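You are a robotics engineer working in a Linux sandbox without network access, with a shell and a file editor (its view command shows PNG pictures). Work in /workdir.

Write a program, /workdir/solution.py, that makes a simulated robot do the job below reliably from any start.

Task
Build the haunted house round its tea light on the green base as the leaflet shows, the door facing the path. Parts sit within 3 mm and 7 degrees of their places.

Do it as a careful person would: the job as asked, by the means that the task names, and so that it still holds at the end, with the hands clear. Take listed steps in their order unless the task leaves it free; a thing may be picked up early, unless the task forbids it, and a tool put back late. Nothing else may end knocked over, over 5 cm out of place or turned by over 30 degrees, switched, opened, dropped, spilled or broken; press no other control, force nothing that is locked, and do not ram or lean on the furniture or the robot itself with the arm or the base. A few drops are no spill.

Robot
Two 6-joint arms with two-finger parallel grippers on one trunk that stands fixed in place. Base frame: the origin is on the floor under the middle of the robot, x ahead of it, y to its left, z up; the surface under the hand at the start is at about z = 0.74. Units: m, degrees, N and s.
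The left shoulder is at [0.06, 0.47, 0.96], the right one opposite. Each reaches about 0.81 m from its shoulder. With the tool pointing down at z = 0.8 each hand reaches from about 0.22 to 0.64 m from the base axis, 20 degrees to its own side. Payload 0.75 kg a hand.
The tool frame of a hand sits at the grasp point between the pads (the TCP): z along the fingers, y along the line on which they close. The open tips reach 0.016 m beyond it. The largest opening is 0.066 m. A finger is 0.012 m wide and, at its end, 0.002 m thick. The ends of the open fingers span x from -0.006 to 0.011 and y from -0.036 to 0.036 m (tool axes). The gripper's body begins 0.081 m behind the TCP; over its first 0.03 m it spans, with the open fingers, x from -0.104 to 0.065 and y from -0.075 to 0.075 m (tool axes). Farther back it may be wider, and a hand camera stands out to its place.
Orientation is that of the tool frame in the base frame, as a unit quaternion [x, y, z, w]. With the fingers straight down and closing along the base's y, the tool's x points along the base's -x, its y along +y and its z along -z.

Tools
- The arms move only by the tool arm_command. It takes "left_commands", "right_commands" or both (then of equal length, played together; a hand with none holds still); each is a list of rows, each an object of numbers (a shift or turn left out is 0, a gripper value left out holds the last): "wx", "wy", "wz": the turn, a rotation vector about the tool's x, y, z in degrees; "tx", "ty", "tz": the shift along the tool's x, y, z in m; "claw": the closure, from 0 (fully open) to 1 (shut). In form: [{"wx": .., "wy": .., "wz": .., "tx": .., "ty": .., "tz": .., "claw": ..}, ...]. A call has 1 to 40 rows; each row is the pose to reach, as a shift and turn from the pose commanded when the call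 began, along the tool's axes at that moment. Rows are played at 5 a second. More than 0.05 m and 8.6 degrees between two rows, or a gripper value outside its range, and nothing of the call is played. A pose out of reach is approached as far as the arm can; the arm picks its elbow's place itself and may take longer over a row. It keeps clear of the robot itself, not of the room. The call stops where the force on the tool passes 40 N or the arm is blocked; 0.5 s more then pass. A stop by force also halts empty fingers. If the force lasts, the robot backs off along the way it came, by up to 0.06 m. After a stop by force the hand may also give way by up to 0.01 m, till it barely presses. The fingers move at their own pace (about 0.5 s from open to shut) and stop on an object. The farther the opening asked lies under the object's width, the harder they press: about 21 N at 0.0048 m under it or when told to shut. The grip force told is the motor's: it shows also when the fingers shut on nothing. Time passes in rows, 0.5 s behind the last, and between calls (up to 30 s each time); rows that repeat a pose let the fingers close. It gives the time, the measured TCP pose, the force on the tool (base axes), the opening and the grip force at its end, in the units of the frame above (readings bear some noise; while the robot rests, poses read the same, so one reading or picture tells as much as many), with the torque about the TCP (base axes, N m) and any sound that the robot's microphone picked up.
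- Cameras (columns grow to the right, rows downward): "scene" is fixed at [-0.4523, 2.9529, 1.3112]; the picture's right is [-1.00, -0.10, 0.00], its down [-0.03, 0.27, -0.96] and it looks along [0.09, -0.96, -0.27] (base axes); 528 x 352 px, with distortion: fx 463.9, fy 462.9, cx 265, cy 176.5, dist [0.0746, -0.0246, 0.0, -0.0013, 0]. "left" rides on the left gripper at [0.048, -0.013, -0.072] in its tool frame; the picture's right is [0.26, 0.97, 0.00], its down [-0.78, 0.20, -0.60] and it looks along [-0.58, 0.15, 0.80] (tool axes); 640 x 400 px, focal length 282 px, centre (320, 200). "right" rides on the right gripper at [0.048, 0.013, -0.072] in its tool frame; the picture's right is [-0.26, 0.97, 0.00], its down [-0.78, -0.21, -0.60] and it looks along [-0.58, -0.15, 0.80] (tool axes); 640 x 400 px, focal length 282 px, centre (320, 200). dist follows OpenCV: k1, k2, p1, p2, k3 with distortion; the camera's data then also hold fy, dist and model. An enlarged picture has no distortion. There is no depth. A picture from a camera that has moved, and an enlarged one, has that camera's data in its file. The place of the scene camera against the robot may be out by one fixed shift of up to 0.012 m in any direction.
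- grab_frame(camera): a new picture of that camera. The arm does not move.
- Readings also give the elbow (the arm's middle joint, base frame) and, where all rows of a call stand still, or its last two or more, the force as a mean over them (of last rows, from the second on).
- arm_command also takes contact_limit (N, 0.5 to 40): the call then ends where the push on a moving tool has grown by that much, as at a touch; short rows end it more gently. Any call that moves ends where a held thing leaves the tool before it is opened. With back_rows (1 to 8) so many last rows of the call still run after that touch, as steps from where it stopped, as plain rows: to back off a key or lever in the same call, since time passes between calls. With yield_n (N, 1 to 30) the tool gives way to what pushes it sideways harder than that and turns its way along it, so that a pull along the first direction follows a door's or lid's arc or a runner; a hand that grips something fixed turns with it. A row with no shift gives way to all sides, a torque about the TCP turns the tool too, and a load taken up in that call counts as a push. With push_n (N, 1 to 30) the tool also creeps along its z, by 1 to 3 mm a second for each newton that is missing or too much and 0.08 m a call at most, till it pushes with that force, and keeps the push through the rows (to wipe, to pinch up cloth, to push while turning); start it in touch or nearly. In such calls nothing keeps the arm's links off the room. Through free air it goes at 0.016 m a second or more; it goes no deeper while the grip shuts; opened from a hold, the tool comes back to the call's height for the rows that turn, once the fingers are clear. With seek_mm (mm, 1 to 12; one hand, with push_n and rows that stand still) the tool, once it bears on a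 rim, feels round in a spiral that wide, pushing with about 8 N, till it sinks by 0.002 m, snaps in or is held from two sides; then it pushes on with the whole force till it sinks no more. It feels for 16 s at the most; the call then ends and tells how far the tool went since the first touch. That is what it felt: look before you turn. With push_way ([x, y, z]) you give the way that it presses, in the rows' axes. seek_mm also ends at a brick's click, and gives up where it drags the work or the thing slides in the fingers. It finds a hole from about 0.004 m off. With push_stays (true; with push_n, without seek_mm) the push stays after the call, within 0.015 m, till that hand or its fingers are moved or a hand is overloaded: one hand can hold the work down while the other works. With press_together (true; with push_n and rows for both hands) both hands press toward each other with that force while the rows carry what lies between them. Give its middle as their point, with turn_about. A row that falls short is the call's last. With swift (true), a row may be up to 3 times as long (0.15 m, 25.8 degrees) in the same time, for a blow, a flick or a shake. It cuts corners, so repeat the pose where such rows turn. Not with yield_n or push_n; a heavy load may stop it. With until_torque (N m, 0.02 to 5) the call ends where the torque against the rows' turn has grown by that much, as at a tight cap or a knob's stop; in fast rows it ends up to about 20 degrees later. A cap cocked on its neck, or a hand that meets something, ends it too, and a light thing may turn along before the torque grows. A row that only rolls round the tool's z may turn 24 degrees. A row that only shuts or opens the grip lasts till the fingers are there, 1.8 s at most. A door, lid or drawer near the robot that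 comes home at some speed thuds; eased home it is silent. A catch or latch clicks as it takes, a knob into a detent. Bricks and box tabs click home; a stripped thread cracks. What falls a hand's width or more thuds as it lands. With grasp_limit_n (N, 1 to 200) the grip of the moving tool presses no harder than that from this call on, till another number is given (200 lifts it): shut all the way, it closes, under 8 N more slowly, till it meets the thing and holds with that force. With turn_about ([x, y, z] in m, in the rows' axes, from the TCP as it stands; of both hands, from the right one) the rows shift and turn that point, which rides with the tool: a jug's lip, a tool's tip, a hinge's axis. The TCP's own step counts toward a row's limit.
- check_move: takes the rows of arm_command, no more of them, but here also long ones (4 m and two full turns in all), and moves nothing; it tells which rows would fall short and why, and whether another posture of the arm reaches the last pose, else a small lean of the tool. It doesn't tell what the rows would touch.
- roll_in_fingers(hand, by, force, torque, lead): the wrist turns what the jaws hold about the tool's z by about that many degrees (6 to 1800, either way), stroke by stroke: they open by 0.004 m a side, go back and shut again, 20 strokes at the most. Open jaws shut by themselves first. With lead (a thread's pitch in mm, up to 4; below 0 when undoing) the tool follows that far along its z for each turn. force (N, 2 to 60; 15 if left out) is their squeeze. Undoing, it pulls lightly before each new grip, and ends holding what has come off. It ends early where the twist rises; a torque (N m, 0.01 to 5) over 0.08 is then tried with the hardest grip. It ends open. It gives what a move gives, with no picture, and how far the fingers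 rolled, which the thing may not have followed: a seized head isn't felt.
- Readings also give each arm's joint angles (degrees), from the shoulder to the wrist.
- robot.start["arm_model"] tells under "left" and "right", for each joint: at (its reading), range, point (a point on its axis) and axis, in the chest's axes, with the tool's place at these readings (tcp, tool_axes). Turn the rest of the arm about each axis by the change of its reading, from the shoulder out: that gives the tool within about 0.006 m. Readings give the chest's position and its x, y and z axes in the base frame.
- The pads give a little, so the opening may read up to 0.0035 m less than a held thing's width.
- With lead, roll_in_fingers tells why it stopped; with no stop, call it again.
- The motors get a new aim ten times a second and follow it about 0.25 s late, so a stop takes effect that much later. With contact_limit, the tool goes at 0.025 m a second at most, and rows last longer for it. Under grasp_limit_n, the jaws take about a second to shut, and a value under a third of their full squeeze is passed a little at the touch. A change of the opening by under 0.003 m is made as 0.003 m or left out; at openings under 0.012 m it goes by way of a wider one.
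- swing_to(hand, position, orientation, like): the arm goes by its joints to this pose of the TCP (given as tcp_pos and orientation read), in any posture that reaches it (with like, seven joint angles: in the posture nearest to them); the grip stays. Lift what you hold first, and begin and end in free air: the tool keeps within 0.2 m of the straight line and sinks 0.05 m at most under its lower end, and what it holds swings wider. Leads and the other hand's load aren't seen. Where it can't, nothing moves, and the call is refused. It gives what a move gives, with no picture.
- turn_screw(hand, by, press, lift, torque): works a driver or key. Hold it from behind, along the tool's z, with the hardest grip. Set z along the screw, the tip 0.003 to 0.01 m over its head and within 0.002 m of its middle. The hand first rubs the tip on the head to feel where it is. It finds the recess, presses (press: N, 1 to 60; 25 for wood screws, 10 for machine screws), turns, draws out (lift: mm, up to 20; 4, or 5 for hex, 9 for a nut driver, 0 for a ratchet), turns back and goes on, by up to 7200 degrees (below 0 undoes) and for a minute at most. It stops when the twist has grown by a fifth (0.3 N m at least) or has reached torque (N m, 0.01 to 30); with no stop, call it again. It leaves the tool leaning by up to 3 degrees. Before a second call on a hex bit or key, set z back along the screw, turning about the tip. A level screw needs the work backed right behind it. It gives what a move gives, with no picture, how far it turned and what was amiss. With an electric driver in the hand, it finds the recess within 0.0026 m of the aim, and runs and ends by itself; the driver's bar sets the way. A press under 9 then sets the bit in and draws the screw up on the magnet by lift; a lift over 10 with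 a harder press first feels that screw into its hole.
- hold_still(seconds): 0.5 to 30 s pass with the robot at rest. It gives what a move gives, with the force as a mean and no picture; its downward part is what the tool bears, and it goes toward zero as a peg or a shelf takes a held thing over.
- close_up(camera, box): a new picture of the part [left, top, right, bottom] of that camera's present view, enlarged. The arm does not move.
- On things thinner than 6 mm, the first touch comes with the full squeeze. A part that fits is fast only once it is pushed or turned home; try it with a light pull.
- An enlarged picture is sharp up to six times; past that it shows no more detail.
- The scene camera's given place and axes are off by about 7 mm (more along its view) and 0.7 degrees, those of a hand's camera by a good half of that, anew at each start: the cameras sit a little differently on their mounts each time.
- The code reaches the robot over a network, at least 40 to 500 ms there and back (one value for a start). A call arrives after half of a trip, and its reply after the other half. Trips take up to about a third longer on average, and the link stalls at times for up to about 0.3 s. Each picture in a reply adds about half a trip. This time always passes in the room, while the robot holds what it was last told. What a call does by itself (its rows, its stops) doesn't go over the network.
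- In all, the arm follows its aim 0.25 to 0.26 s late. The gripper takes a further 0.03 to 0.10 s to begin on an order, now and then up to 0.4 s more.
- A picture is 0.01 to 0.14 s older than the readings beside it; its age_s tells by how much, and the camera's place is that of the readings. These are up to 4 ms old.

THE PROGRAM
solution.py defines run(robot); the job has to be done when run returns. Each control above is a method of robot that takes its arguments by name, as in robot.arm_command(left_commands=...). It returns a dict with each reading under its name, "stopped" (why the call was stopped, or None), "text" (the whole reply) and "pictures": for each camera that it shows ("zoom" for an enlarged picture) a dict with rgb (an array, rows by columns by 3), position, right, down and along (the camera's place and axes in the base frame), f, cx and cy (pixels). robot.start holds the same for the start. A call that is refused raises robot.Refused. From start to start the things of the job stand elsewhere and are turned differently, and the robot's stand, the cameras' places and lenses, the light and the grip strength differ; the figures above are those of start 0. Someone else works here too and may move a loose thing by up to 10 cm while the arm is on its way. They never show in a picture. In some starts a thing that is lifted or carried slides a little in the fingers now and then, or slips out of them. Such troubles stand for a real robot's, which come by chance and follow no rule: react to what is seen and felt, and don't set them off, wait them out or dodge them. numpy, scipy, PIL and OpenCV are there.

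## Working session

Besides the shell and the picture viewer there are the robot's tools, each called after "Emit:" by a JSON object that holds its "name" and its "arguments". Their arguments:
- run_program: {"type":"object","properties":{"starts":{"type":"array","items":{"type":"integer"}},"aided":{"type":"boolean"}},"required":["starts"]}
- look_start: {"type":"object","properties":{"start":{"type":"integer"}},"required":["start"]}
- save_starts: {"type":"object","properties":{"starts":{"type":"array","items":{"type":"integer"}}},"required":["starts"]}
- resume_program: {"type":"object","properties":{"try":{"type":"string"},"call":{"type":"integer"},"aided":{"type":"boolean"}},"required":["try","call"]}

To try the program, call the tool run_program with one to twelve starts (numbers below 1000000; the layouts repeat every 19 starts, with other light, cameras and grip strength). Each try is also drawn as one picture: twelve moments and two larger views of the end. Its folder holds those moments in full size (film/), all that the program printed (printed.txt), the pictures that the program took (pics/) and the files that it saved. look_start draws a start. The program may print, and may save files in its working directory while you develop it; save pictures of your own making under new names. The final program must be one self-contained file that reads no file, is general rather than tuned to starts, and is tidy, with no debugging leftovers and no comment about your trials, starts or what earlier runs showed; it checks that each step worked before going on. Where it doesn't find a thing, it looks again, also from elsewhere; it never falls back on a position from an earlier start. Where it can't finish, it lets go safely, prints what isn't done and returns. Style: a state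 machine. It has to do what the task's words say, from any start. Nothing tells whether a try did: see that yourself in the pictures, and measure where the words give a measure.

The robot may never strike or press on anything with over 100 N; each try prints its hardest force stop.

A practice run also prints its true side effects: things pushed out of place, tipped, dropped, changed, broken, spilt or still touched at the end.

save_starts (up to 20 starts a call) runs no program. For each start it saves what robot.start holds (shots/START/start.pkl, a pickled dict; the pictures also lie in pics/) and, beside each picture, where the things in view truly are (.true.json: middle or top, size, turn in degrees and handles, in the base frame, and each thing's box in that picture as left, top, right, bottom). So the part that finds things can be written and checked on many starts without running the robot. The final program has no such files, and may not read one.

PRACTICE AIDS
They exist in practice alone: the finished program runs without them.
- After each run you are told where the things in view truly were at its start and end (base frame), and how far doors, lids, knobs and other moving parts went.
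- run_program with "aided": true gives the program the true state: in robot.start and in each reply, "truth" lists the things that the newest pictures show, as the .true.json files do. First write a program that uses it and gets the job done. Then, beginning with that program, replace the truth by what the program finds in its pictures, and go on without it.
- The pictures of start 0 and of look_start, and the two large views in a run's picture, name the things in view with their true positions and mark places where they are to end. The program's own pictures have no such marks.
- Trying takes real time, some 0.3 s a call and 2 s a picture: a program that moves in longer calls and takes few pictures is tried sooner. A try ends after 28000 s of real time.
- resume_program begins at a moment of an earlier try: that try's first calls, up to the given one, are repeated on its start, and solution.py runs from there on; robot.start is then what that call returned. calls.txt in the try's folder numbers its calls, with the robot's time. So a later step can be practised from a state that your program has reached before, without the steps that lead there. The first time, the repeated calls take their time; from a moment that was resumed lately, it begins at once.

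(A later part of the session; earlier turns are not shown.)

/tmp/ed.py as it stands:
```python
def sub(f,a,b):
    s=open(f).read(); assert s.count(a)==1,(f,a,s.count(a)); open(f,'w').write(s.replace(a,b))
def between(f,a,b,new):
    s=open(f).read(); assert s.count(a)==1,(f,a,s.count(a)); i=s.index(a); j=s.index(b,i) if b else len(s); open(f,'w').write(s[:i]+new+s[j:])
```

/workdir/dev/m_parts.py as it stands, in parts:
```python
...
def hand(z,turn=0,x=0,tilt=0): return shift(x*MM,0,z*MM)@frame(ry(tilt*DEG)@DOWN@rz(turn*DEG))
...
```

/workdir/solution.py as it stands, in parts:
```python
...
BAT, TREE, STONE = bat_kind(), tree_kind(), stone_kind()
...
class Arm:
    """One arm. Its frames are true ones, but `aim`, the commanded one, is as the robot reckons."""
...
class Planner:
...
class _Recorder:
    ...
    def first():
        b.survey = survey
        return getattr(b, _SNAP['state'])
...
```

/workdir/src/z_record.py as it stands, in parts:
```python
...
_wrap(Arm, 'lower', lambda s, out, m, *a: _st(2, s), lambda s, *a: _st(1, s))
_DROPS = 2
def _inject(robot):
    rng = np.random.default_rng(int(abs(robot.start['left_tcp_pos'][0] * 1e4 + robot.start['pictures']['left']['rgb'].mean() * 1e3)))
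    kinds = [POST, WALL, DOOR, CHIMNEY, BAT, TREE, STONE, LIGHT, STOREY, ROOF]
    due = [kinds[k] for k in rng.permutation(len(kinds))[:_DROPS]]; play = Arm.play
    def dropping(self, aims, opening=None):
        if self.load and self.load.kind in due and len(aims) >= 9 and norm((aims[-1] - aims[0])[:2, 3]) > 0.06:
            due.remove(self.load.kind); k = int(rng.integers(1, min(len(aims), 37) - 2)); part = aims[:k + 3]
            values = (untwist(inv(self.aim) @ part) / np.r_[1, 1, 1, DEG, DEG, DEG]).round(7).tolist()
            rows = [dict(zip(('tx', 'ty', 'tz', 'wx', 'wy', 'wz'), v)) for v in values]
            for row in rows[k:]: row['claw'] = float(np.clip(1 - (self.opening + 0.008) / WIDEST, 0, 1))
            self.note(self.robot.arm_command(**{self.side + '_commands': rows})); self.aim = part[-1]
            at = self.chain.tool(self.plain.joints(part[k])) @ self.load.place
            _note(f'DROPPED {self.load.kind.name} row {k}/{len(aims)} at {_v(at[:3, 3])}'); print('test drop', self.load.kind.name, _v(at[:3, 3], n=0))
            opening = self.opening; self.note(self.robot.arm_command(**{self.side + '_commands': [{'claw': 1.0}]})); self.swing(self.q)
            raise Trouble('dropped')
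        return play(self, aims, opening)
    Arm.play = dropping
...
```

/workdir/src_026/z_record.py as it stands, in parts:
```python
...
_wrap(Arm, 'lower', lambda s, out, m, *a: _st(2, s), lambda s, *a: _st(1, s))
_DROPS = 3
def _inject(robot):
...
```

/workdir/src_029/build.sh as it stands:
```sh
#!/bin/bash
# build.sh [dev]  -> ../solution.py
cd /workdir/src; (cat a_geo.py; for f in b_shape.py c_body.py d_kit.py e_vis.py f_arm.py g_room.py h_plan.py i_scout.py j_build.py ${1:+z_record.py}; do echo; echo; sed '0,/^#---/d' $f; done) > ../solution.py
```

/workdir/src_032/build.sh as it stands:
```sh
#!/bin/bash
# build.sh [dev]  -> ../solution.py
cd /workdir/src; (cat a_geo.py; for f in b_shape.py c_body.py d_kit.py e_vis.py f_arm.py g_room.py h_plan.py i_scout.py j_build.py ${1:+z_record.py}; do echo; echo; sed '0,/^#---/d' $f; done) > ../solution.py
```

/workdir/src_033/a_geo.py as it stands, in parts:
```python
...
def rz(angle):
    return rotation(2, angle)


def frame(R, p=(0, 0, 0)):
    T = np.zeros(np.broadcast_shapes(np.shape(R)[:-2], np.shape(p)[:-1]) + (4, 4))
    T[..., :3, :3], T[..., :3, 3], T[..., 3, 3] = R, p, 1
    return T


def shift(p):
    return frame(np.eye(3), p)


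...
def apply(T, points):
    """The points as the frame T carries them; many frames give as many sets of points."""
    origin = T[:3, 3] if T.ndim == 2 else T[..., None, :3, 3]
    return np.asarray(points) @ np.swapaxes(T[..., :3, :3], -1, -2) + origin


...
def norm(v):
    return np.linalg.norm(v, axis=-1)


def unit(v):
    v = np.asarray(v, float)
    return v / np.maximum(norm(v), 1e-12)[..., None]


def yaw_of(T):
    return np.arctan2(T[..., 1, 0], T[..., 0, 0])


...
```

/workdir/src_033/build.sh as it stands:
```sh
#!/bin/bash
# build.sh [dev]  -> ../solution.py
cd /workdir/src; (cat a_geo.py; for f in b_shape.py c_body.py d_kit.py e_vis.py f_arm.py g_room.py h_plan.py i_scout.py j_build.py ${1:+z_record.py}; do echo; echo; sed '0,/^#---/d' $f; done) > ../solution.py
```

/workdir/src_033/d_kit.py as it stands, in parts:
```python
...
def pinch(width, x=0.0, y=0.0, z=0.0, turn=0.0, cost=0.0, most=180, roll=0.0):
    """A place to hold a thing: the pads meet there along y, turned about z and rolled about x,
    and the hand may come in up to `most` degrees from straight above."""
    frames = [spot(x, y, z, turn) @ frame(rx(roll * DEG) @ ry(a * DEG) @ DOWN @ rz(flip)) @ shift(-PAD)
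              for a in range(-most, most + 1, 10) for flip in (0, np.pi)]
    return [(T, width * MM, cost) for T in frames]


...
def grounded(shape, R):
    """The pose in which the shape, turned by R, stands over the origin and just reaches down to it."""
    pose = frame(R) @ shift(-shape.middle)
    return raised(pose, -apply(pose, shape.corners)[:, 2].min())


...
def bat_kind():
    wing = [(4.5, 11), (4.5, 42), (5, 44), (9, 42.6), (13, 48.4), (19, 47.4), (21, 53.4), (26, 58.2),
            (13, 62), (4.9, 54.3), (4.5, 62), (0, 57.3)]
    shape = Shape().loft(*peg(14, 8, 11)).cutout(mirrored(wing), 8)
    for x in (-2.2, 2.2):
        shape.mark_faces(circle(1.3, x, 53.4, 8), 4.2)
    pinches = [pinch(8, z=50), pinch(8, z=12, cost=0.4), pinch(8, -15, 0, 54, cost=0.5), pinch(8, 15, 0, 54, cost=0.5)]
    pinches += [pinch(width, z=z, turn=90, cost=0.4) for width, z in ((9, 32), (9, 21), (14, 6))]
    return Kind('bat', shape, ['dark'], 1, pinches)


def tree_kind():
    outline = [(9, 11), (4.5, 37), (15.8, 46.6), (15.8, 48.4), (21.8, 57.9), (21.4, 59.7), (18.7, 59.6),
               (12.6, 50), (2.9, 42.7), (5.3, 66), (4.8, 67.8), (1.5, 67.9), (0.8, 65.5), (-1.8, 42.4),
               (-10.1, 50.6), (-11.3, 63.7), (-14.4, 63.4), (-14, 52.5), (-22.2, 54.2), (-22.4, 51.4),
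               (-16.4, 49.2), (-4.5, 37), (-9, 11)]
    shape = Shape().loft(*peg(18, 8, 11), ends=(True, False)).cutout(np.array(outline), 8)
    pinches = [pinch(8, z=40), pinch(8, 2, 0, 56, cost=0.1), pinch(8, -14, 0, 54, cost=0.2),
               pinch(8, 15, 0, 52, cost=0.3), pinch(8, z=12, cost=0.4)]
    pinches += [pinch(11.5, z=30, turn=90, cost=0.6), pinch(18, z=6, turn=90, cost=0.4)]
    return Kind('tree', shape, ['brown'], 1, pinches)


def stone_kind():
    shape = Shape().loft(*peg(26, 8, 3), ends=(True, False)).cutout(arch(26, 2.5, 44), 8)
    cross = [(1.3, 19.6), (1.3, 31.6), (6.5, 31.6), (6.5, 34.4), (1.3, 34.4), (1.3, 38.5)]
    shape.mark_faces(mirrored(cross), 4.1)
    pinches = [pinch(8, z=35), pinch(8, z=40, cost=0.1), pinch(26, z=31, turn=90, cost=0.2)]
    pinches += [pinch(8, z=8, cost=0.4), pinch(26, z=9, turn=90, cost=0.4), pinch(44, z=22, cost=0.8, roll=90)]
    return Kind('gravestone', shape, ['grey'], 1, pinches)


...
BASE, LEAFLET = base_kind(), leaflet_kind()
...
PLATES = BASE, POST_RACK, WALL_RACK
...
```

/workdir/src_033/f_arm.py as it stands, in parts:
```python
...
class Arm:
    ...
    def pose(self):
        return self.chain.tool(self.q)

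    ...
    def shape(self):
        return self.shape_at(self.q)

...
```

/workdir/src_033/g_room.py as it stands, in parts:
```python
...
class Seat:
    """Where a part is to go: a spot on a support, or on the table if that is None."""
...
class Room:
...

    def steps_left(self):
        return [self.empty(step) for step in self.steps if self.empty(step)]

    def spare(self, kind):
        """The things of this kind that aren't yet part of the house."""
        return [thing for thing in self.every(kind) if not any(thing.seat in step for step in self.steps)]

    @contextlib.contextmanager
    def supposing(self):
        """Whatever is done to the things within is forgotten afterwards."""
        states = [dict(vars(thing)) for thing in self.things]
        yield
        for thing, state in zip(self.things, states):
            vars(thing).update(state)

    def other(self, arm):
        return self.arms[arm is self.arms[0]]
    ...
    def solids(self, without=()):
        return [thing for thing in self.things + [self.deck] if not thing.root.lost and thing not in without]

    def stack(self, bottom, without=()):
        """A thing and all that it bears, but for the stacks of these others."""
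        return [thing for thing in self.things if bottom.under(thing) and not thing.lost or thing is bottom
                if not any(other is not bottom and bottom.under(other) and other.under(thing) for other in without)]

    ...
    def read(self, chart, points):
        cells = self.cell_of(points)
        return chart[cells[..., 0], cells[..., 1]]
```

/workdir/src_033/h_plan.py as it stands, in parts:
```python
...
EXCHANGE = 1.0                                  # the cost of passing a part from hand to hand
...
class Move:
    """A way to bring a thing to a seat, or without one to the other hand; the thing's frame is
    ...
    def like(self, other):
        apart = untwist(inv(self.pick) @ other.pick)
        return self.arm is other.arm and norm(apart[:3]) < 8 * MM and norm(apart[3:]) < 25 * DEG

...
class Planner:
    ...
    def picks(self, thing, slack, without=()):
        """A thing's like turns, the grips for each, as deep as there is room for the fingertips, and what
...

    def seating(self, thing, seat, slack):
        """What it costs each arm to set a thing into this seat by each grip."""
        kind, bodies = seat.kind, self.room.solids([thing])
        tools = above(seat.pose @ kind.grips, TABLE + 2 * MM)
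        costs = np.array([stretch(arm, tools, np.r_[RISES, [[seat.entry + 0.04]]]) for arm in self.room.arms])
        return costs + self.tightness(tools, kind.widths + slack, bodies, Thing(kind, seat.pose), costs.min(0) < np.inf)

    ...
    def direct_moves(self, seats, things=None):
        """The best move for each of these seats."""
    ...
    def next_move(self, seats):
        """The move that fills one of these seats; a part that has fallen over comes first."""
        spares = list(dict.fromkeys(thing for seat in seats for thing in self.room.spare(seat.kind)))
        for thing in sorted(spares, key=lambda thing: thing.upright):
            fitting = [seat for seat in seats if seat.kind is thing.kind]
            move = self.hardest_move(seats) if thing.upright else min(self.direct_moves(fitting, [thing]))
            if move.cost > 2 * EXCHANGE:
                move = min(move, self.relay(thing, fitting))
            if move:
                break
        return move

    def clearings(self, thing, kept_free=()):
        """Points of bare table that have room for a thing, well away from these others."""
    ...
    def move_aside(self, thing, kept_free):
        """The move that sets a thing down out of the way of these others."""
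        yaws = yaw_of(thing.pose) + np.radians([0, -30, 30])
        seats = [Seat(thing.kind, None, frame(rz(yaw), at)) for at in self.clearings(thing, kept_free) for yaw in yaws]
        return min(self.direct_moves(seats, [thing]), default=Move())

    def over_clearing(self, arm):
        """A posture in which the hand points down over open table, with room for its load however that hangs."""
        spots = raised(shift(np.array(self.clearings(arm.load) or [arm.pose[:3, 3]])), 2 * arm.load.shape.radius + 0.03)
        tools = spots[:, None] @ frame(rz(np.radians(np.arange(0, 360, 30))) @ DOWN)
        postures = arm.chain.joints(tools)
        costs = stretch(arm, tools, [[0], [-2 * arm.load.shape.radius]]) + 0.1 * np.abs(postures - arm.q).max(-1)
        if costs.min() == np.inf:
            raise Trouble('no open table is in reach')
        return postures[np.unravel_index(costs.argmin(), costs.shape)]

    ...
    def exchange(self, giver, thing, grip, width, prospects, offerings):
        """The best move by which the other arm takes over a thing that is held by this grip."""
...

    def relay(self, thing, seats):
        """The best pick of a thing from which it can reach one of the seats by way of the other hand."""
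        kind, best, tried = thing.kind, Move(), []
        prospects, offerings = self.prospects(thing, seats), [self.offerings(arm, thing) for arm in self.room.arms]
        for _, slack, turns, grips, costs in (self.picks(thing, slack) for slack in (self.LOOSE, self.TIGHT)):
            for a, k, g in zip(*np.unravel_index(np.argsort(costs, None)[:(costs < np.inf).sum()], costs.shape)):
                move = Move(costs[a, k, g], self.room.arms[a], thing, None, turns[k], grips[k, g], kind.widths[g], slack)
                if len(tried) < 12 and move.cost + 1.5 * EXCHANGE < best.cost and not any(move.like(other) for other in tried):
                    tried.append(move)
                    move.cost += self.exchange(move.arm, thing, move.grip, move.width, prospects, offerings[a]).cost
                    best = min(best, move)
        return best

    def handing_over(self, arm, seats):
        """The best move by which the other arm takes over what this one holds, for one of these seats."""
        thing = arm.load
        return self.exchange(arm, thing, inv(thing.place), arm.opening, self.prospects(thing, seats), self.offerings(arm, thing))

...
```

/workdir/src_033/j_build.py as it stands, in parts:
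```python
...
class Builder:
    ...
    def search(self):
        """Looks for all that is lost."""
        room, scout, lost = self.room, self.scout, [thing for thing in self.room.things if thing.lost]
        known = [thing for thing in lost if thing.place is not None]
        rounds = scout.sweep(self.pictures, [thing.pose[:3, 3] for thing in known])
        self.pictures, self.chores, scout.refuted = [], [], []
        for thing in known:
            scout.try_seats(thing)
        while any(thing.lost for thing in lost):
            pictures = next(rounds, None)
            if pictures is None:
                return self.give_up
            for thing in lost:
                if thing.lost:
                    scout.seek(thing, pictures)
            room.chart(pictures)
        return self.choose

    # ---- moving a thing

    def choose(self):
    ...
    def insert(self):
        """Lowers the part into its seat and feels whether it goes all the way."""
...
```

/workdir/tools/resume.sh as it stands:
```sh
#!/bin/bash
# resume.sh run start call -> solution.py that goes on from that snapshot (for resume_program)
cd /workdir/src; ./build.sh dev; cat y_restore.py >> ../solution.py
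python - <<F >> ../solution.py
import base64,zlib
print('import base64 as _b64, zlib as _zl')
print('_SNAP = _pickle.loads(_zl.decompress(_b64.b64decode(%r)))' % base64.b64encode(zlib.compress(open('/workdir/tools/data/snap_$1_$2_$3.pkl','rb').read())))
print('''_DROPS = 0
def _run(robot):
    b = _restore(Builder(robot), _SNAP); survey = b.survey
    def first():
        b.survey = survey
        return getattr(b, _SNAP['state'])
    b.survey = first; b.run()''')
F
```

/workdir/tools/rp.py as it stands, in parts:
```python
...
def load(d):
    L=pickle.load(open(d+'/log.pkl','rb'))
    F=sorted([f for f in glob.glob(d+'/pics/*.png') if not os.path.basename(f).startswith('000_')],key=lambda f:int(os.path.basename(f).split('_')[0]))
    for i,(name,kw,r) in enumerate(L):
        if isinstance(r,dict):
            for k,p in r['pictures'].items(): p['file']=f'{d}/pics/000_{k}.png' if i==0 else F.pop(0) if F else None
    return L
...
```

Emit:
{"name": "resume_program", "arguments": {"try": "runs/033_start163", "call": 543}}

```text
start 163: the program ran to its end; ended at 1287 s after 180 calls; force stops 0; side effects: none; picture: runs/034_start163/film.png
truly, at the start (base frame, m): graveyard base middle [0.377, 0.04, 0.749], turned -90.0 degrees; battery tea light middle [0.449, 0.398, 0.758], turned -94.0 degrees; window wall middle [0.312, 0.236, 0.776], turned -119.0 degrees; window wall middle [0.284, 0.251, 0.776], turned -119.0 degrees; window wall middle [0.256, 0.267, 0.776], turned -119.0 degrees; door wall middle [0.228, 0.282, 0.776], turned -119.0 degrees; grooved corner post middle [0.337, -0.113, 0.782], turned -98.0 degrees; grooved corner post middle [0.331, -0.157, 0.782], turned -98.0 degrees; grooved corner post middle [0.325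, -0.2, 0.782], turned -98.0 degrees; grooved corner post middle [0.319, -0.244, 0.782], turned -98.0 degrees; upper storey middle [0.48, 0.237, 0.768], turned 166.0 degrees; slate roof middle [0.291, 0.39, 0.758], turned -139.0 degrees; chimney middle [0.393, -0.124, 0.756], turned -15.0 degrees; chimney middle [0.385, -0.301, 0.756], turned -76.0 degrees; roof bat middle [0.265, -0.21, 0.775], turned -98.0 degrees; gravestone middle [0.22, -0.108, 0.766], turned -98.0 degrees
truly, at the end (base frame, m): graveyard base middle [0.379, 0.04, 0.749], turned -90.0 degrees; battery tea light middle [0.399, 0.04, 0.772], turned 179.0 degrees; window wall middle [0.399, 0.004, 0.786], turned 0.0 degrees; door wall middle [0.363, 0.04, 0.786], turned 90.0 degrees; grooved corner post middle [0.363, 0.004, 0.782], turned -90.0 degrees; grooved corner post middle [0.363, 0.077, 0.782], turned 90.0 degrees; grooved corner post middle [0.435, 0.004, 0.782], turned 180.0 degrees; upper storey middle [0.4, 0.04, 0.842], turned -90.0 degrees; slate roof middle [0.4, 0.04, 0.882], turned -90.0 degrees; chimney middle [0.401, 0.014, 0.906], turned -90.0 degrees; chimney middle [0.401, 0.066, 0.906], turned 89.0 degrees; roof bat middle [0.4, 0.04, 0.921], turned -90.0 degrees; gravestone middle [0.329, -0.021, 0.766], turned -90.0 degrees; dead tree middle [0.329, 0.107, 0.778], turned -90.0 degrees; earring box middle [0.287, -0.475, 0.748], turned -84.0 degrees; wall holder middle [0.272, 0.256, 0.747], turned -118.0 degrees
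Setback: the bat does not sit well
Setback: the tree did not go in
Setback: the gravestone did not go in
The house is built.
```

```bash
cd /workdir; grep -v "^.*   fit\|gauge" runs/034_start163/trace.txt | cut -c1-330 | sed -n 1,200p | grep -n "lower\|SETBACK\|approach\|feel" ; cat /tmp/fa.txt /tmp/fb.txt | wc -l; grep -h FAIL /tmp/fa.txt /tmp/fb.txt | cut -c1-200
```

```text
2:   6 SETBACK the bat does not sit well
6:  10 == approach t=980 cpu=9 bat left cost 0.04 tilt 20 w 8+11 at [399.9 35.3 890.6] -91 to [398.7 36.0 890.8]
14:  35    lower e10 left 0.7 n9 [-0.5 -0.2 8.4]-0.7 [0.0 -0.0 6.1]1.7 [-0.0 -0.1 4.7]1.1 [-0.9 0.9 1.9]1.1 [-0.0 0.2 1.6]2.4 [-0.0 0.2 1.6]0.5 [0.4 -0.0 -2.2]-0.3 [0.4 0.2 -7.3]2.1 [-0.2 0.9 -9.3]1.6
18:  40 == approach t=1023 cpu=14 tree left cost 0.17 tilt 20 w 8+11 at [273.4 -127.7 744.1] -97 to [328.6 102.7 744.6]
27:  73    lower e10 left 7.3 n15 [0.7 -0.3 9.4]1.9 [1.1 -0.7 6.0]0.8 [1.4 -1.0 4.4]2.0 [0.7 0.0 2.6]2.4 [0.1 0.7 1.3]1.2 [0.1 0.9 0.2]1.6 [0.1 0.9 -0.0]1.5 [-0.1 1.2 -0.2]-0.6 [-0.5 1.3 -0.2]0.6 [-0.2 -0.2 -0.4]1.0 [0.3 -0.8 -0.9]0.0 [0.9 -0.3 -1.7]2.5 [0.9 -0.4 -1.7]6.4 [0.9 -0.6 -1.7]8.6 [1.7 -1.7 -2.7]19.8
28:  74 SETBACK the tree did not go in
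33:  92    lower e10 left -0.8 n12 [1.6 -0.5 11.5]1.9 [0.7 0.2 6.5]0.7 [-0.5 1.0 2.3]2.1 [-0.8 1.2 1.2]1.9 [0.7 -0.7 1.7]0.6 [0.1 -0.3 1.6]0.3 [-0.1 0.1 0.9]1.7 [0.2 -0.1 -0.3]1.8 [0.3 -0.2 -1.5]1.7 [0.6 -0.4 -2.4]2.8 [0.3 0.1 -6.6]1.0 [0.0 0.4 -10.8]0.9
39: 100 == approach t=1122 cpu=35 gravestone right cost 4.13 tilt 10 w 26+11 at [216.8 -108.7 744.4] -97 to hand
55: 151    lower e10 left 6.4 n10 [0.1 -0.7 7.1]1.5 [0.3 -0.2 4.7]1.4 [0.0 -0.1 2.4]1.1 [0.0 0.1 0.5]0.6 [0.4 0.3 -0.4]1.6 [0.4 0.5 -1.8]2.0 [0.1 0.2 -1.8]0.3 [0.5 0.6 -1.8]0.7 [0.2 0.3 -2.6]9.4 [0.3 0.5 -3.6]18.3
56: 152 SETBACK the gravestone did not go in
61: 165    lower e10 left 6.8 n7 [-0.9 -0.8 6.9]1.8 [-0.1 0.9 5.0]0.7 [-0.4 0.1 2.6]0.4 [-0.5 -0.1 1.5]1.3 [-0.3 -0.1 -0.3]0.3 [-0.2 0.2 -2.1]0.8 [1.0 0.6 -3.2]14.9
63: 167    feel the right tool went since the first touch: [-0.0003, -0.0001, -0.0086] stopped in row 2 (right hand): it sank and bears again, or is held from two sides; the commanded pose is now the measured one
304
1 4 FAIL post l90 [ 457. -102.  762.] 44s base l0.0 w55t 10s|post r0.1 w16 30s
1 5 FAIL post l90 [ 459. -115.  762.] 40s base r0.2 w50t 0s
1 8 FAIL window wall l81 [378. 174. 747.] 26s base l0.4 w20t 10s
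2 15 FAIL tree l90 [544. -77. 758.] 7s grav r0.1 w8 20s
4 14 FAIL bat l106 [462.  44. 752.] 4s 
4 15 FAIL tree l90 [412.  19. 758.] 8s grav r0.1 w8 20s
5 16 FAIL gravestone l90 [ 406. -161.  751.] 2s 
7 4 FAIL post l85 [528. -93. 762.] 54s base l0.0 w55t 0s|post r0.1 w16 20s
7 15 FAIL tree l90 [343. 199. 758.] 9s grav r0.1 w8 20s
8 12 FAIL chimney l176 [399.  28. 768.] 14s chim r0.2 w15 40s
9 16 FAIL tree l90 [263. -26. 758.] 6s 
10 3 FAIL post l90 [ 623. -146.  762.] 47s post r0.2 w16 30s|post r0.3 w16 50s
10 15 FAIL tree l90 [466.  22. 744.] 8s grav r0.1 w8 20s
13 15 FAIL tree l90 [266. 156. 758.] 8s grav r0.1 w8 20s
15 15 FAIL gravestone l82 [267. -71. 753.] 11s tree l0.3 w8 20s
```

```bash
cd /workdir/tools; export OMP_NUM_THREADS=1; sleep 45; cat /tmp/fa.txt /tmp/fb.txt | wc -l; pgrep -f fallen.py; grep -h FAIL /tmp/fa.txt /tmp/fb.txt | cut -d' ' -f1,2 > /tmp/fails.txt; cat > x_diag.py <<'E'
p=b.planner
import cv2 as _c
print(n,i,k.name,'picks',[round(float(p.picks(thing,s)[-1].min()),2) for s in (p.LOOSE,p.TIGHT)],'without:',[(o.kind.name[:6],o in room.spare(o.kind),round(float(c),1)) for o in room.solids([thing]) if norm(apply(o.pose,o.shape.middle)-thing.pose[:3,3])<.17 for c in [min(p.picks(thing,s,room.stack(o))[-1].min() for s in (p.LOOSE,p.TIGHT))] if c<9],flush=True)
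im=np.full((400,400,3),255,np.uint8); c=apply(thing.pose,thing.shape.middle)
for o in sorted(room.solids(),key=lambda o:o.pose[2,3]+(o is thing)):
    E=apply(o.pose,o.shape.edges[:,:2].reshape(-1,3)); uv=(200-(E-c)[:,[1,0]]*1500).astype(int).reshape(-1,2,2)
    for a_,b_ in uv: _c.line(im,tuple(map(int,a_)),tuple(map(int,b_)),(0,0,255) if o is thing else (90,90,90),1,_c.LINE_AA)
_c.putText(im,f'{n} {i} {k.name} {(c*1000).round()}',(5,15),0,.45,(200,0,0),1); _c.imwrite(f'/tmp/dg_{n}_{i}.png',im)
os._exit(0)
E
rm -f /tmp/dg_*; cat /tmp/fails.txt | xargs -P2 -L1 bash -c 'python fallen.py s=3 i=$1 x=x_diag.py $0' 2>&1 | cut -c1-250; python - <<'E'
import cv2,glob,numpy as np
I=[cv2.imread(f) for f in sorted(glob.glob('/tmp/dg_*.png'))]
while len(I)%4: I.append(I[0]*0)
cv2.imwrite('/workdir/pics/a.png',np.vstack([np.hstack(I[k:k+4]) for k in range(0,len(I),4)]))
E
```

```text
304
1 5 post picks [inf, inf] without: [('post h', True, 0.0), ('tree', True, 0.9), ('graves', True, 0.5)]
1 4 post picks [inf, inf] without: [('post h', True, 0.0), ('tree', True, 0.9), ('graves', True, 0.5)]
1 8 window wall picks [1.67, 2.07] without: [('base', True, 1.5), ('wall h', True, 1.7), ('tea li', False, 1.7), ('door w', True, 1.7), ('post', False, 1.7), ('post', False, 1.7)]
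2 15 tree picks [inf, inf] without: []
4 14 bat picks [inf, inf] without: [('base', True, 0.4)]
4 15 tree picks [1.67, 2.07] without: [('base', True, 0.4), ('upper ', False, 1.7), ('roof', False, 1.7), ('tea li', False, 1.7), ('chimne', False, 1.7), ('chimne', False, 1.7), ('door w', False, 1.7), ('window', False, 1.7), ('window', False, 1.7), 
5 16 gravestone picks [inf, inf] without: [('base', True, 1.9), ('post h', True, 1.1)]
7 4 post picks [inf, inf] without: [('post h', True, 0.6), ('tree', True, 0.9)]
7 15 tree picks [inf, inf] without: [('base', True, 0.4)]
8 12 chimney picks [inf, inf] without: [('base', True, 0.0), ('post h', True, 1.8)]
9 16 tree picks [inf, inf] without: [('base', True, 0.4), ('upper ', False, 2.3)]
10 3 post picks [inf, inf] without: [('post h', True, 0.1), ('bat', True, 1.4)]
10 15 tree picks [2.7, 3.1] without: [('base', True, 1.3), ('upper ', False, 2.5), ('roof', False, 2.7), ('tea li', False, 2.7), ('door w', False, 2.7), ('window', False, 2.7), ('window', False, 2.7), ('window', False, 2.7), ('post', False, 2.7), ('p
13 15 tree picks [inf, inf] without: [('base', True, 0.4), ('upper ', False, 1.4), ('roof', False, 2.2)]
15 15 gravestone picks [inf, inf] without: [('post h', True, 0.5)]
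```

View /workdir/pics/a.png

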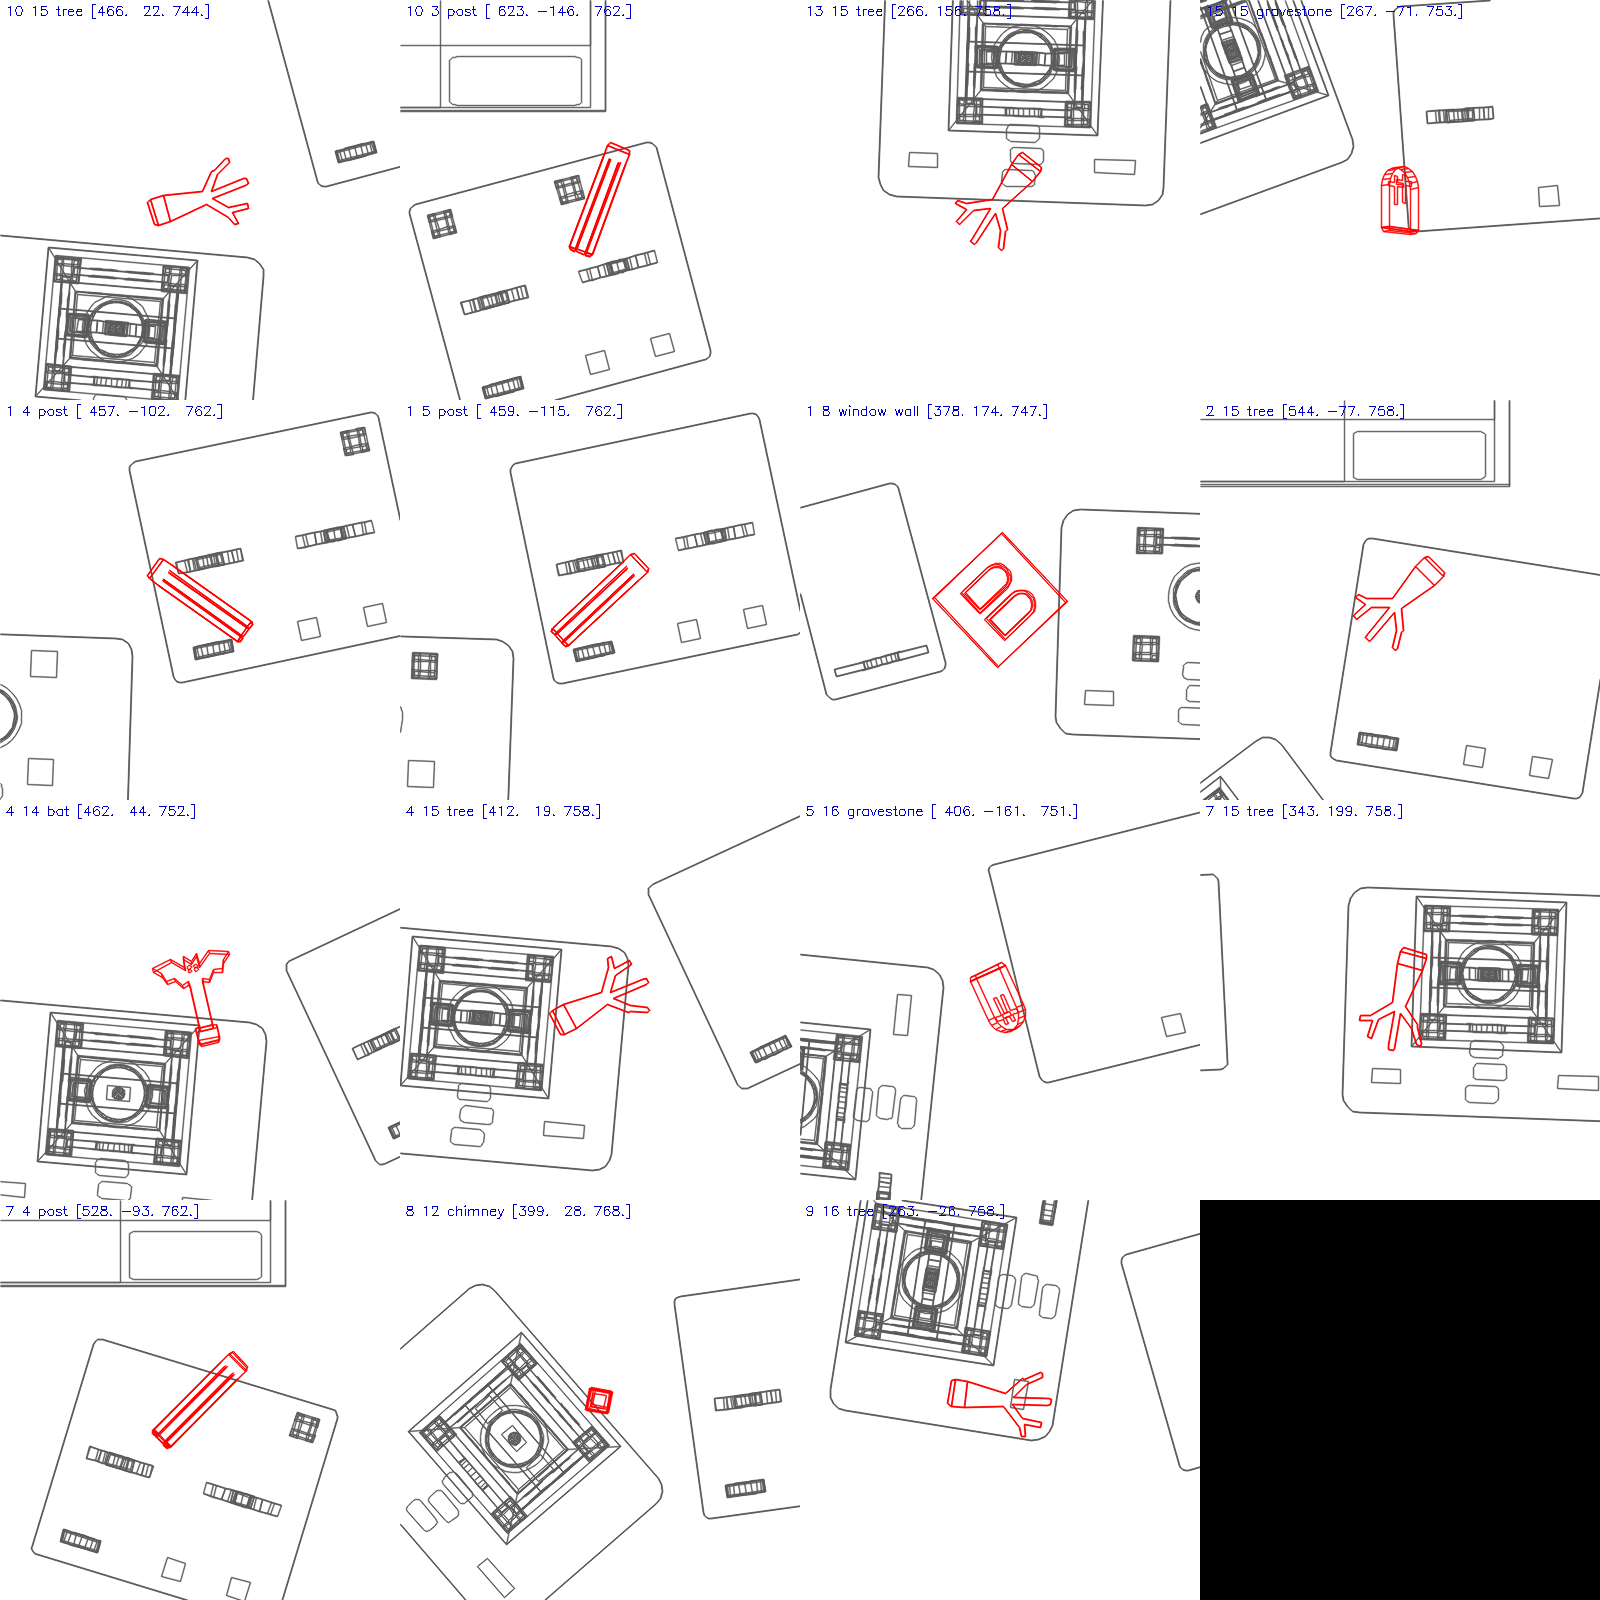

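```bash
cd /workdir/src; exec 2>&1; python - <<'E'
exec(open('/tmp/ed.py').read())
sub('h_plan.py','''        """The move that sets a thing down out of the way of these others."""
        yaws = yaw_of(thing.pose) + np.radians([0, -30, 30])
        seats = [Seat(thing.kind, None, frame(rz(yaw), at)) for at in self.clearings(thing, kept_free) for yaw in yaws]
        return min(self.direct_moves(seats, [thing]), default=Move())
''','''        """The move that sets a thing down, as it stands or lies, out of the way of these others."""
        rests = frame(rz(np.radians([0, -30, 30]))) @ grounded(thing.shape, thing.pose[:3, :3])
        seats = [Seat(thing.kind, None, shift(at) @ rest) for at in self.clearings(thing, kept_free) for rest in rests]
        return min(self.direct_moves(seats, [thing]), default=Move())

    def freeing_move(self, seats):
        """The move that brings a part for these seats into the open, or else what keeps the hands from it."""
        room = self.room
        loose = [thing for thing in room.things if thing in room.spare(thing.kind) and thing.kind not in (LEAFLET, *PLATES)]
        for thing in room.parts_for(seats):
            for other in sorted(loose, key=lambda other: norm((other.pose - thing.pose)[:3, 3]))[:4]:
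                if self.picks(thing, self.TIGHT, [other])[-1].min() < np.inf:
                    move = self.move_aside(other, [thing, room.base])
                    if move:
                        return move
        return Move()
''')
sub('h_plan.py','''        spares = list(dict.fromkeys(thing for seat in seats for thing in self.room.spare(seat.kind)))
        for thing in sorted(spares, key=lambda thing: thing.upright):''','''        for thing in sorted(self.room.parts_for(seats), key=lambda thing: thing.upright):''')
sub('g_room.py','''    @contextlib.contextmanager
    def supposing''','''    def parts_for(self, seats):
        return list(dict.fromkeys(thing for seat in seats for thing in self.spare(seat.kind)))

    @contextlib.contextmanager
    def supposing''')
sub('j_build.py','''            return self.choose
        self.attempts += 1
        return self.approach''','''            return self.choose
        self.move = self.move or planner.freeing_move(room.steps_left()[0])
        self.attempts += 1
        return self.approach''')
sub('d_kit.py','''((9, 32), (9, 21), (14, 6))]
''','''((9, 32), (9, 21), (14, 6))]
    pinches += [pinch(52, z=58, turn=90, cost=1.2), pinch(62, z=31, cost=1.5, roll=90)]
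''')
sub('d_kit.py','''pinch(18, z=6, turn=90, cost=0.4)]
''','''pinch(18, z=6, turn=90, cost=0.4)]
    pinches += [pinch(44, z=55, turn=90, cost=1.2), pinch(4.4, 2.8, 0, 62, 90, 1.5), pinch(3.6, 18, 0, 55, 90, 1.5, roll=32)]
''')
sub('d_kit.py''','''pinch(44, z=22, cost=0.8, roll=90)]
''','''pinch(44, z=22, cost=0.8, roll=90)]
    pinches += [pinch(43, x, 0, 21.5, cost=1.2, roll=90) for x in (-7, 7)]
''')
E
python - <<'E'
import sys; sys.path.insert(0,'/workdir/src')
from d_kit import *
for r in (32,-32):
    T=pinch(3.6,18,0,55,90,1.5,roll=r)[0][0]; print(r,T[:3,1], 'branch dir', unit(np.array([6,0,9.5]))@T[:3,1])
E
cd ../tools; export OMP_NUM_THREADS=1; cat /tmp/fails.txt | xargs -P2 -L1 bash -c 'python fallen.py s=3 k=. x=/dev/null i=$1 $0' 2>&1 | cut -c1-250
```

```text
32 [-8.48048096e-01  5.19279693e-17  5.29919264e-01] branch dir -0.004810882295940937
-32 [-8.48048096e-01  5.19279693e-17 -5.29919264e-01] branch dir -0.9008925971189644
1 5 OK   post l90 [ 459. -115.  762.] 65s base r0.2 w50t 0s|tree r0.0 w8 0s|post r2.3 w16 0|> l1.5 w16 110
1 4 OK   post l90 [ 457. -102.  762.] 73s base l0.0 w55t 10s|post r0.1 w16 30s|tree r0.0 w8 10s|post r2.3 w16 0|> l1.5 w16 90
2 15 OK   tree l90 [544. -77. 758.] 10s tree l6.6 w44 40|> r4.0 w18 110|> l1.6 w8 119
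1 8 FAIL window wall l81 [378. 174. 747.] 30s base l0.4 w20t 10s
4 14 FAIL bat l106 [462.  44. 752.] 5s 
4 15 OK   tree l90 [412.  19. 758.] 6s base r0.4 w20t 20s|tree r2.0 w44 40s
5 16 OK   gravestone l90 [ 406. -161.  751.] 9s grav r5.9 w43 4|> l4.2 w26 140|> r2.3 w8 99
7 15 OK   tree l90 [343. 199. 758.] 12s tree l6.9 w4 40|> r4.0 w18 110|> l1.6 w8 120
7 4 OK   post l85 [528. -93. 762.] 62s base l0.0 w55t 0s|post r0.2 w16 30s|tree r0.0 w8 20s|post l1.1 w16 35s
8 12 FAIL chimney l176 [399.  28. 768.] 17s chim r0.2 w15 40s
9 16 OK   tree l90 [263. -26. 758.] 11s tree r6.4 w4 10|> l3.9 w18 130|> r1.6 w8 149
10 15 OK   tree l90 [466.  22. 744.] 7s tree r5.5 w12 30|> l2.7 w44 120
13 15 OK   tree l90 [266. 156. 758.] 10s tree l5.8 w4 0|> r4.0 w18 140|> l1.7 w8 131
10 3 OK   post l90 [ 623. -146.  762.] 68s post r0.2 w16 30s|post r0.3 w16 50s|bat r0.5 w8 40s|post r1.4 w16 30s
15 15 FAIL gravestone l82 [267. -71. 753.] 11s tree l0.3 w8 20s
```

```bash
cd /workdir/src; exec 2>&1; python - <<'E'
exec(open('/tmp/ed.py').read())
between('h_plan.py','    def freeing_move','    def over_clearing','''    def freeing_move(self, seats):
        """Any move that picks up a part for these seats, or else one that takes away what keeps the hands from it."""
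        room = self.room
        loose = [thing for thing in room.things if thing in room.spare(thing.kind) and thing.kind not in (LEAFLET, *PLATES)]
        for thing in room.parts_for(seats):
            near = [other for other in loose if norm((other.pose - thing.pose)[:3, 3]) < 0.15]
            aside = (self.move_aside(other, [thing, room.base]) for other in near
                     if self.picks(thing, self.TIGHT, [other])[-1].min() < np.inf)
            move = next(self.liftings(thing), None) or min(aside, default=None)
            if move:
                return move
        return Move()

''')
between('h_plan.py','    def relay','    def handing_over','''    def relay(self, thing, seats):
        """The best pick of a thing from which it can reach one of the seats by way of the other hand."""
        best, tried, prospects = Move(), [], self.prospects(thing, seats)
        offerings = {arm: self.offerings(arm, thing) for arm in self.room.arms}
        for move in self.liftings(thing):
            if len(tried) < 12 and move.cost + 1.5 * EXCHANGE < best.cost and not any(move.like(other) for other in tried):
                tried.append(move)
                move.cost += self.exchange(move.arm, thing, move.grip, move.width, prospects, offerings[move.arm]).cost
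                best = min(best, move)
        return best

''')
sub('h_plan.py','''    def seating(self''','''    def liftings(self, thing):
        """Yields the moves that merely pick a thing up, the easiest first."""
        for _, slack, turns, grips, costs in (self.picks(thing, slack) for slack in (self.LOOSE, self.TIGHT)):
            for a, k, g in zip(*np.unravel_index(np.argsort(costs, None)[:(costs < np.inf).sum()], costs.shape)):
                yield Move(costs[a, k, g], self.room.arms[a], thing, None, turns[k], grips[k, g], thing.kind.widths[g], slack)

    def seating(self''')
sub('h_plan.py','''            aside = (self.move_aside(other, [thing, room.base]) for other in near
                     if self.picks(thing, self.TIGHT, [other])[-1].min() < np.inf)
            move = next(self.liftings(thing), None) or min(aside, default=None)''','''            moves = (self.move_aside(other, [thing, room.base]) for other in near
                     if self.picks(thing, self.TIGHT, [other])[-1].min() < np.inf)
            move = next(self.liftings(thing), None) or min(moves, default=None)''')
E
sed -i 's/^_DROPS = 2/_DROPS = 0/' z_record.py
cd ../tools; export OMP_NUM_THREADS=1; printf "1 8\n10 15\n7 4\n4 15\n" | xargs -P2 -L1 bash -c 'python fallen.py s=3 k=. x=/dev/null i=$1 $0' 2>&1 | cut -c1-250; ./resume.sh 33 159 567; python -c "
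import pickle; s=pickle.load(open('data/snap_33_159_567.pkl','rb')); print(s['state'], s['builder'])"; grep -n "^ 56[0-9]" ../runs/033_start159/trace.txt | cut -c1-160
```

```text
10 15 OK   tree l90 [466.  22. 744.] 8s tree r5.5 w12 30|> l2.7 w44 120
1 8 FAIL window wall l81 [378. 174. 747.] 29s base l0.4 w20t 10s
4 15 OK   tree l90 [412.  19. 758.] 6s base r0.4 w20t 20s|tree r2.0 w44 40s
7 4 OK   post l85 [528. -93. 762.] 69s base l0.0 w55t 0s|post r0.2 w16 30s|tree r0.0 w8 20s|post l1.1 w16 35s
choose {'ready': True, 'misleading': [], 'attempts': 1, 'setbacks': 1, 'unsure': False, 'ending': False}
398: 562    cand bat [391 130 740] l0 s0.00 w-0.0 t0.00 | [389 -17 744] l90 s0.53 w-0.3 t0.80 | [148 -153 744] l90 s0.49 w-0.6 t0.88
399: 563       match l1 s0.18 n142 w-4.4 t0.65
400: 563       match l71 s0.33 n134 w-2.5 t0.23
401: 563       match l71 s0.28 n193 w-3.8 t0.55
402: 563       match l90 s0.31 n190 w-3.3 t0.88
403: 563       match l90 s0.30 n187 w-3.4 t0.86
404: 563       match l180 s0.25 n238 w-4.7 t0.49
405: 565       tumble [390.0 -19.1 745.6] l83 s0.81 n412 w5.2 t0.90
406: 565    confirm bat True [390.0 -19.1 745.6] 171 l83
407: 565 == choose t=1273 cpu=242
408: 565 == inspect t=1273 cpu=242
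409: 567    fit base: s0.83 n600 d[-0.6 -1.3 0.1][0.0 -0.0 0.0]
410: 567    fit upper storey: s0.92 n322 d[-0.3 0.3 -0.2][-0.3 -0.1 0.1]
411: 567    fit roof: s0.90 n301 d[-0.6 1.1 -0.5][-0.1 0.0 -0.0]
412: 567    fit base: s0.82 n613 d[-0.0 0.0 0.2][0.1 -0.0 -0.0]
413: 567    fit upper storey: s0.94 n310 d[-0.0 0.0 0.1][0.1 -0.0 0.0]
414: 567    fit roof: s0.90 n305 d[0.0 -0.0 -0.1][0.0 0.0 0.0]
415: 567    fit chimney: s0.88 n160 d[-0.2 -0.4 0.1][-0.1 -0.1 0.1]
416: 567    fit chimney: s0.93 n162 d[0.2 0.2 0.1][-0.2 0.0 -0.4]
417: 567    gauge 11 11 11 11
418: 567 == choose t=1273 cpu=244
419: 567 == choose t=1273 cpu=244
420: 567 == give_up t=1273 cpu=250
421: 567 == park t=1273 cpu=250
422: 569 == report t=1302 cpu=250
```

Emit:
{"name": "resume_program", "arguments": {"try": "runs/033_start159", "call": 567}}

```text
start 159: the program ran to its end; ended at 1608 s after 147 calls; force stops 0; side effects: none; picture: runs/035_start159/film.png
truly, at the start (base frame, m): graveyard base middle [0.386, 0.136, 0.749], turned -92.0 degrees; battery tea light middle [0.312, 0.451, 0.758], turned -95.0 degrees; window wall middle [0.408, 0.36, 0.776], turned -87.0 degrees; window wall middle [0.376, 0.358, 0.776], turned -87.0 degrees; window wall middle [0.344, 0.356, 0.776], turned -87.0 degrees; door wall middle [0.312, 0.355, 0.776], turned -87.0 degrees; grooved corner post middle [0.548, -0.037, 0.782], turned -107.0 degrees; grooved corner post middle [0.535, -0.079, 0.782], turned -107.0 degrees; grooved corner post middle [0.522, -0.121, 0.782], turned -107.0 degrees; grooved corner post middle [0.51, -0.163, 0.782], turned -107.0 degrees; upper storey middle [0.526, 0.332, 0.768], turned -113.0 degrees; slate roof middle [0.435, 0.451, 0.758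], turned 177.0 degrees; chimney middle [0.417, -0.254, 0.756], turned -9.0 degrees; roof bat middle [0.462, -0.122, 0.775], turned -107.0 degrees; gravestone middle [0.433, -0.014, 0.766], turned -107.0 degrees; dead tree middle [0.486, -0.04, 0.778], turned -107.0 degrees
truly, at the end (base frame, m): graveyard base middle [0.343, 0.14, 0.749], turned -107.0 degrees; window wall middle [0.372, 0.168, 0.786], turned -17.0 degrees; window wall middle [0.35, 0.099, 0.786], turned -17.0 degrees; door wall middle [0.327, 0.144, 0.786], turned -107.0 degrees; grooved corner post middle [0.407, 0.158, 0.782], turned 163.0 degrees; grooved corner post middle [0.385, 0.089, 0.782], turned -107.0 degrees; grooved corner post middle [0.316, 0.11, 0.782], turned -17.0 degrees; grooved corner post middle [0.338, 0.179, 0.782], turned -17.0 degrees; upper storey middle [0.361, 0.133, 0.842], turned 73.0 degrees; slate roof middle [0.361, 0.133, 0.882], turned 73.0 degrees; chimney middle [0.353, 0.108, 0.906], turned -107.0 degrees; chimney middle [0.369, 0.157, 0.906], turned -17.0 degrees; roof bat middle [0.361, 0.132, 0.921], turned 73.0 degrees; gravestone middle [0.277, 0.095, 0.766], turned -107.0 degrees; dead tree middle [0.314, 0.218, 0.778], turned -107.0 degrees; earring box middle [0.337, -0.375, 0.748], turned -84.0 degrees
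Setback: the gravestone did not go in
Setback: the gravestone did not go in
The house is built.
```

```bash
cd /workdir/src; cp -r /workdir/src /workdir/src_036; python - <<'E'
exec(open('/tmp/ed.py').read())
sub('z_record.py','_DROPS = 0','_DROPS = 3')
sub('z_record.py','''    due = [kinds[k] for k in rng.permutation(len(kinds))[:_DROPS]]; play = Arm.play
''','''    due = [kinds[k] for k in rng.permutation(len(kinds))[:_DROPS]]; play = Arm.play
    if _DROPS == 3:
        due = [BAT, TREE, STONE]; picks = Planner.picks
        fav = {BAT: int(rng.choice([7, 7, 8])), TREE: int(rng.choice([7, 8, 9])), STONE: int(rng.choice([6, 7]))}
        def favouring(self, thing, *a):
            out = picks(self, thing, *a)
            if thing.kind in fav and not thing.upright and len(self.shunned) < 2: out[-1][..., np.arange(len(thing.kind.grips)) // 74 != fav[thing.kind]] += 3
            return out
        Planner.picks = favouring
''')
E
./build.sh dev; cd ..; python -c "
import solution as s
for k in (s.BAT,s.TREE,s.STONE): print(k.name,len(k.grips)/74,k.widths[::74]*1000)"
```

```text
bat 9.0 [ 8.  8.  8.  8.  9.  9. 14. 52. 62.]
tree 10.0 [ 8.   8.   8.   8.   8.  11.5 18.  44.   4.4  3.6]
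gravestone 8.0 [ 8.  8. 26.  8. 26. 44. 43. 43.]
```

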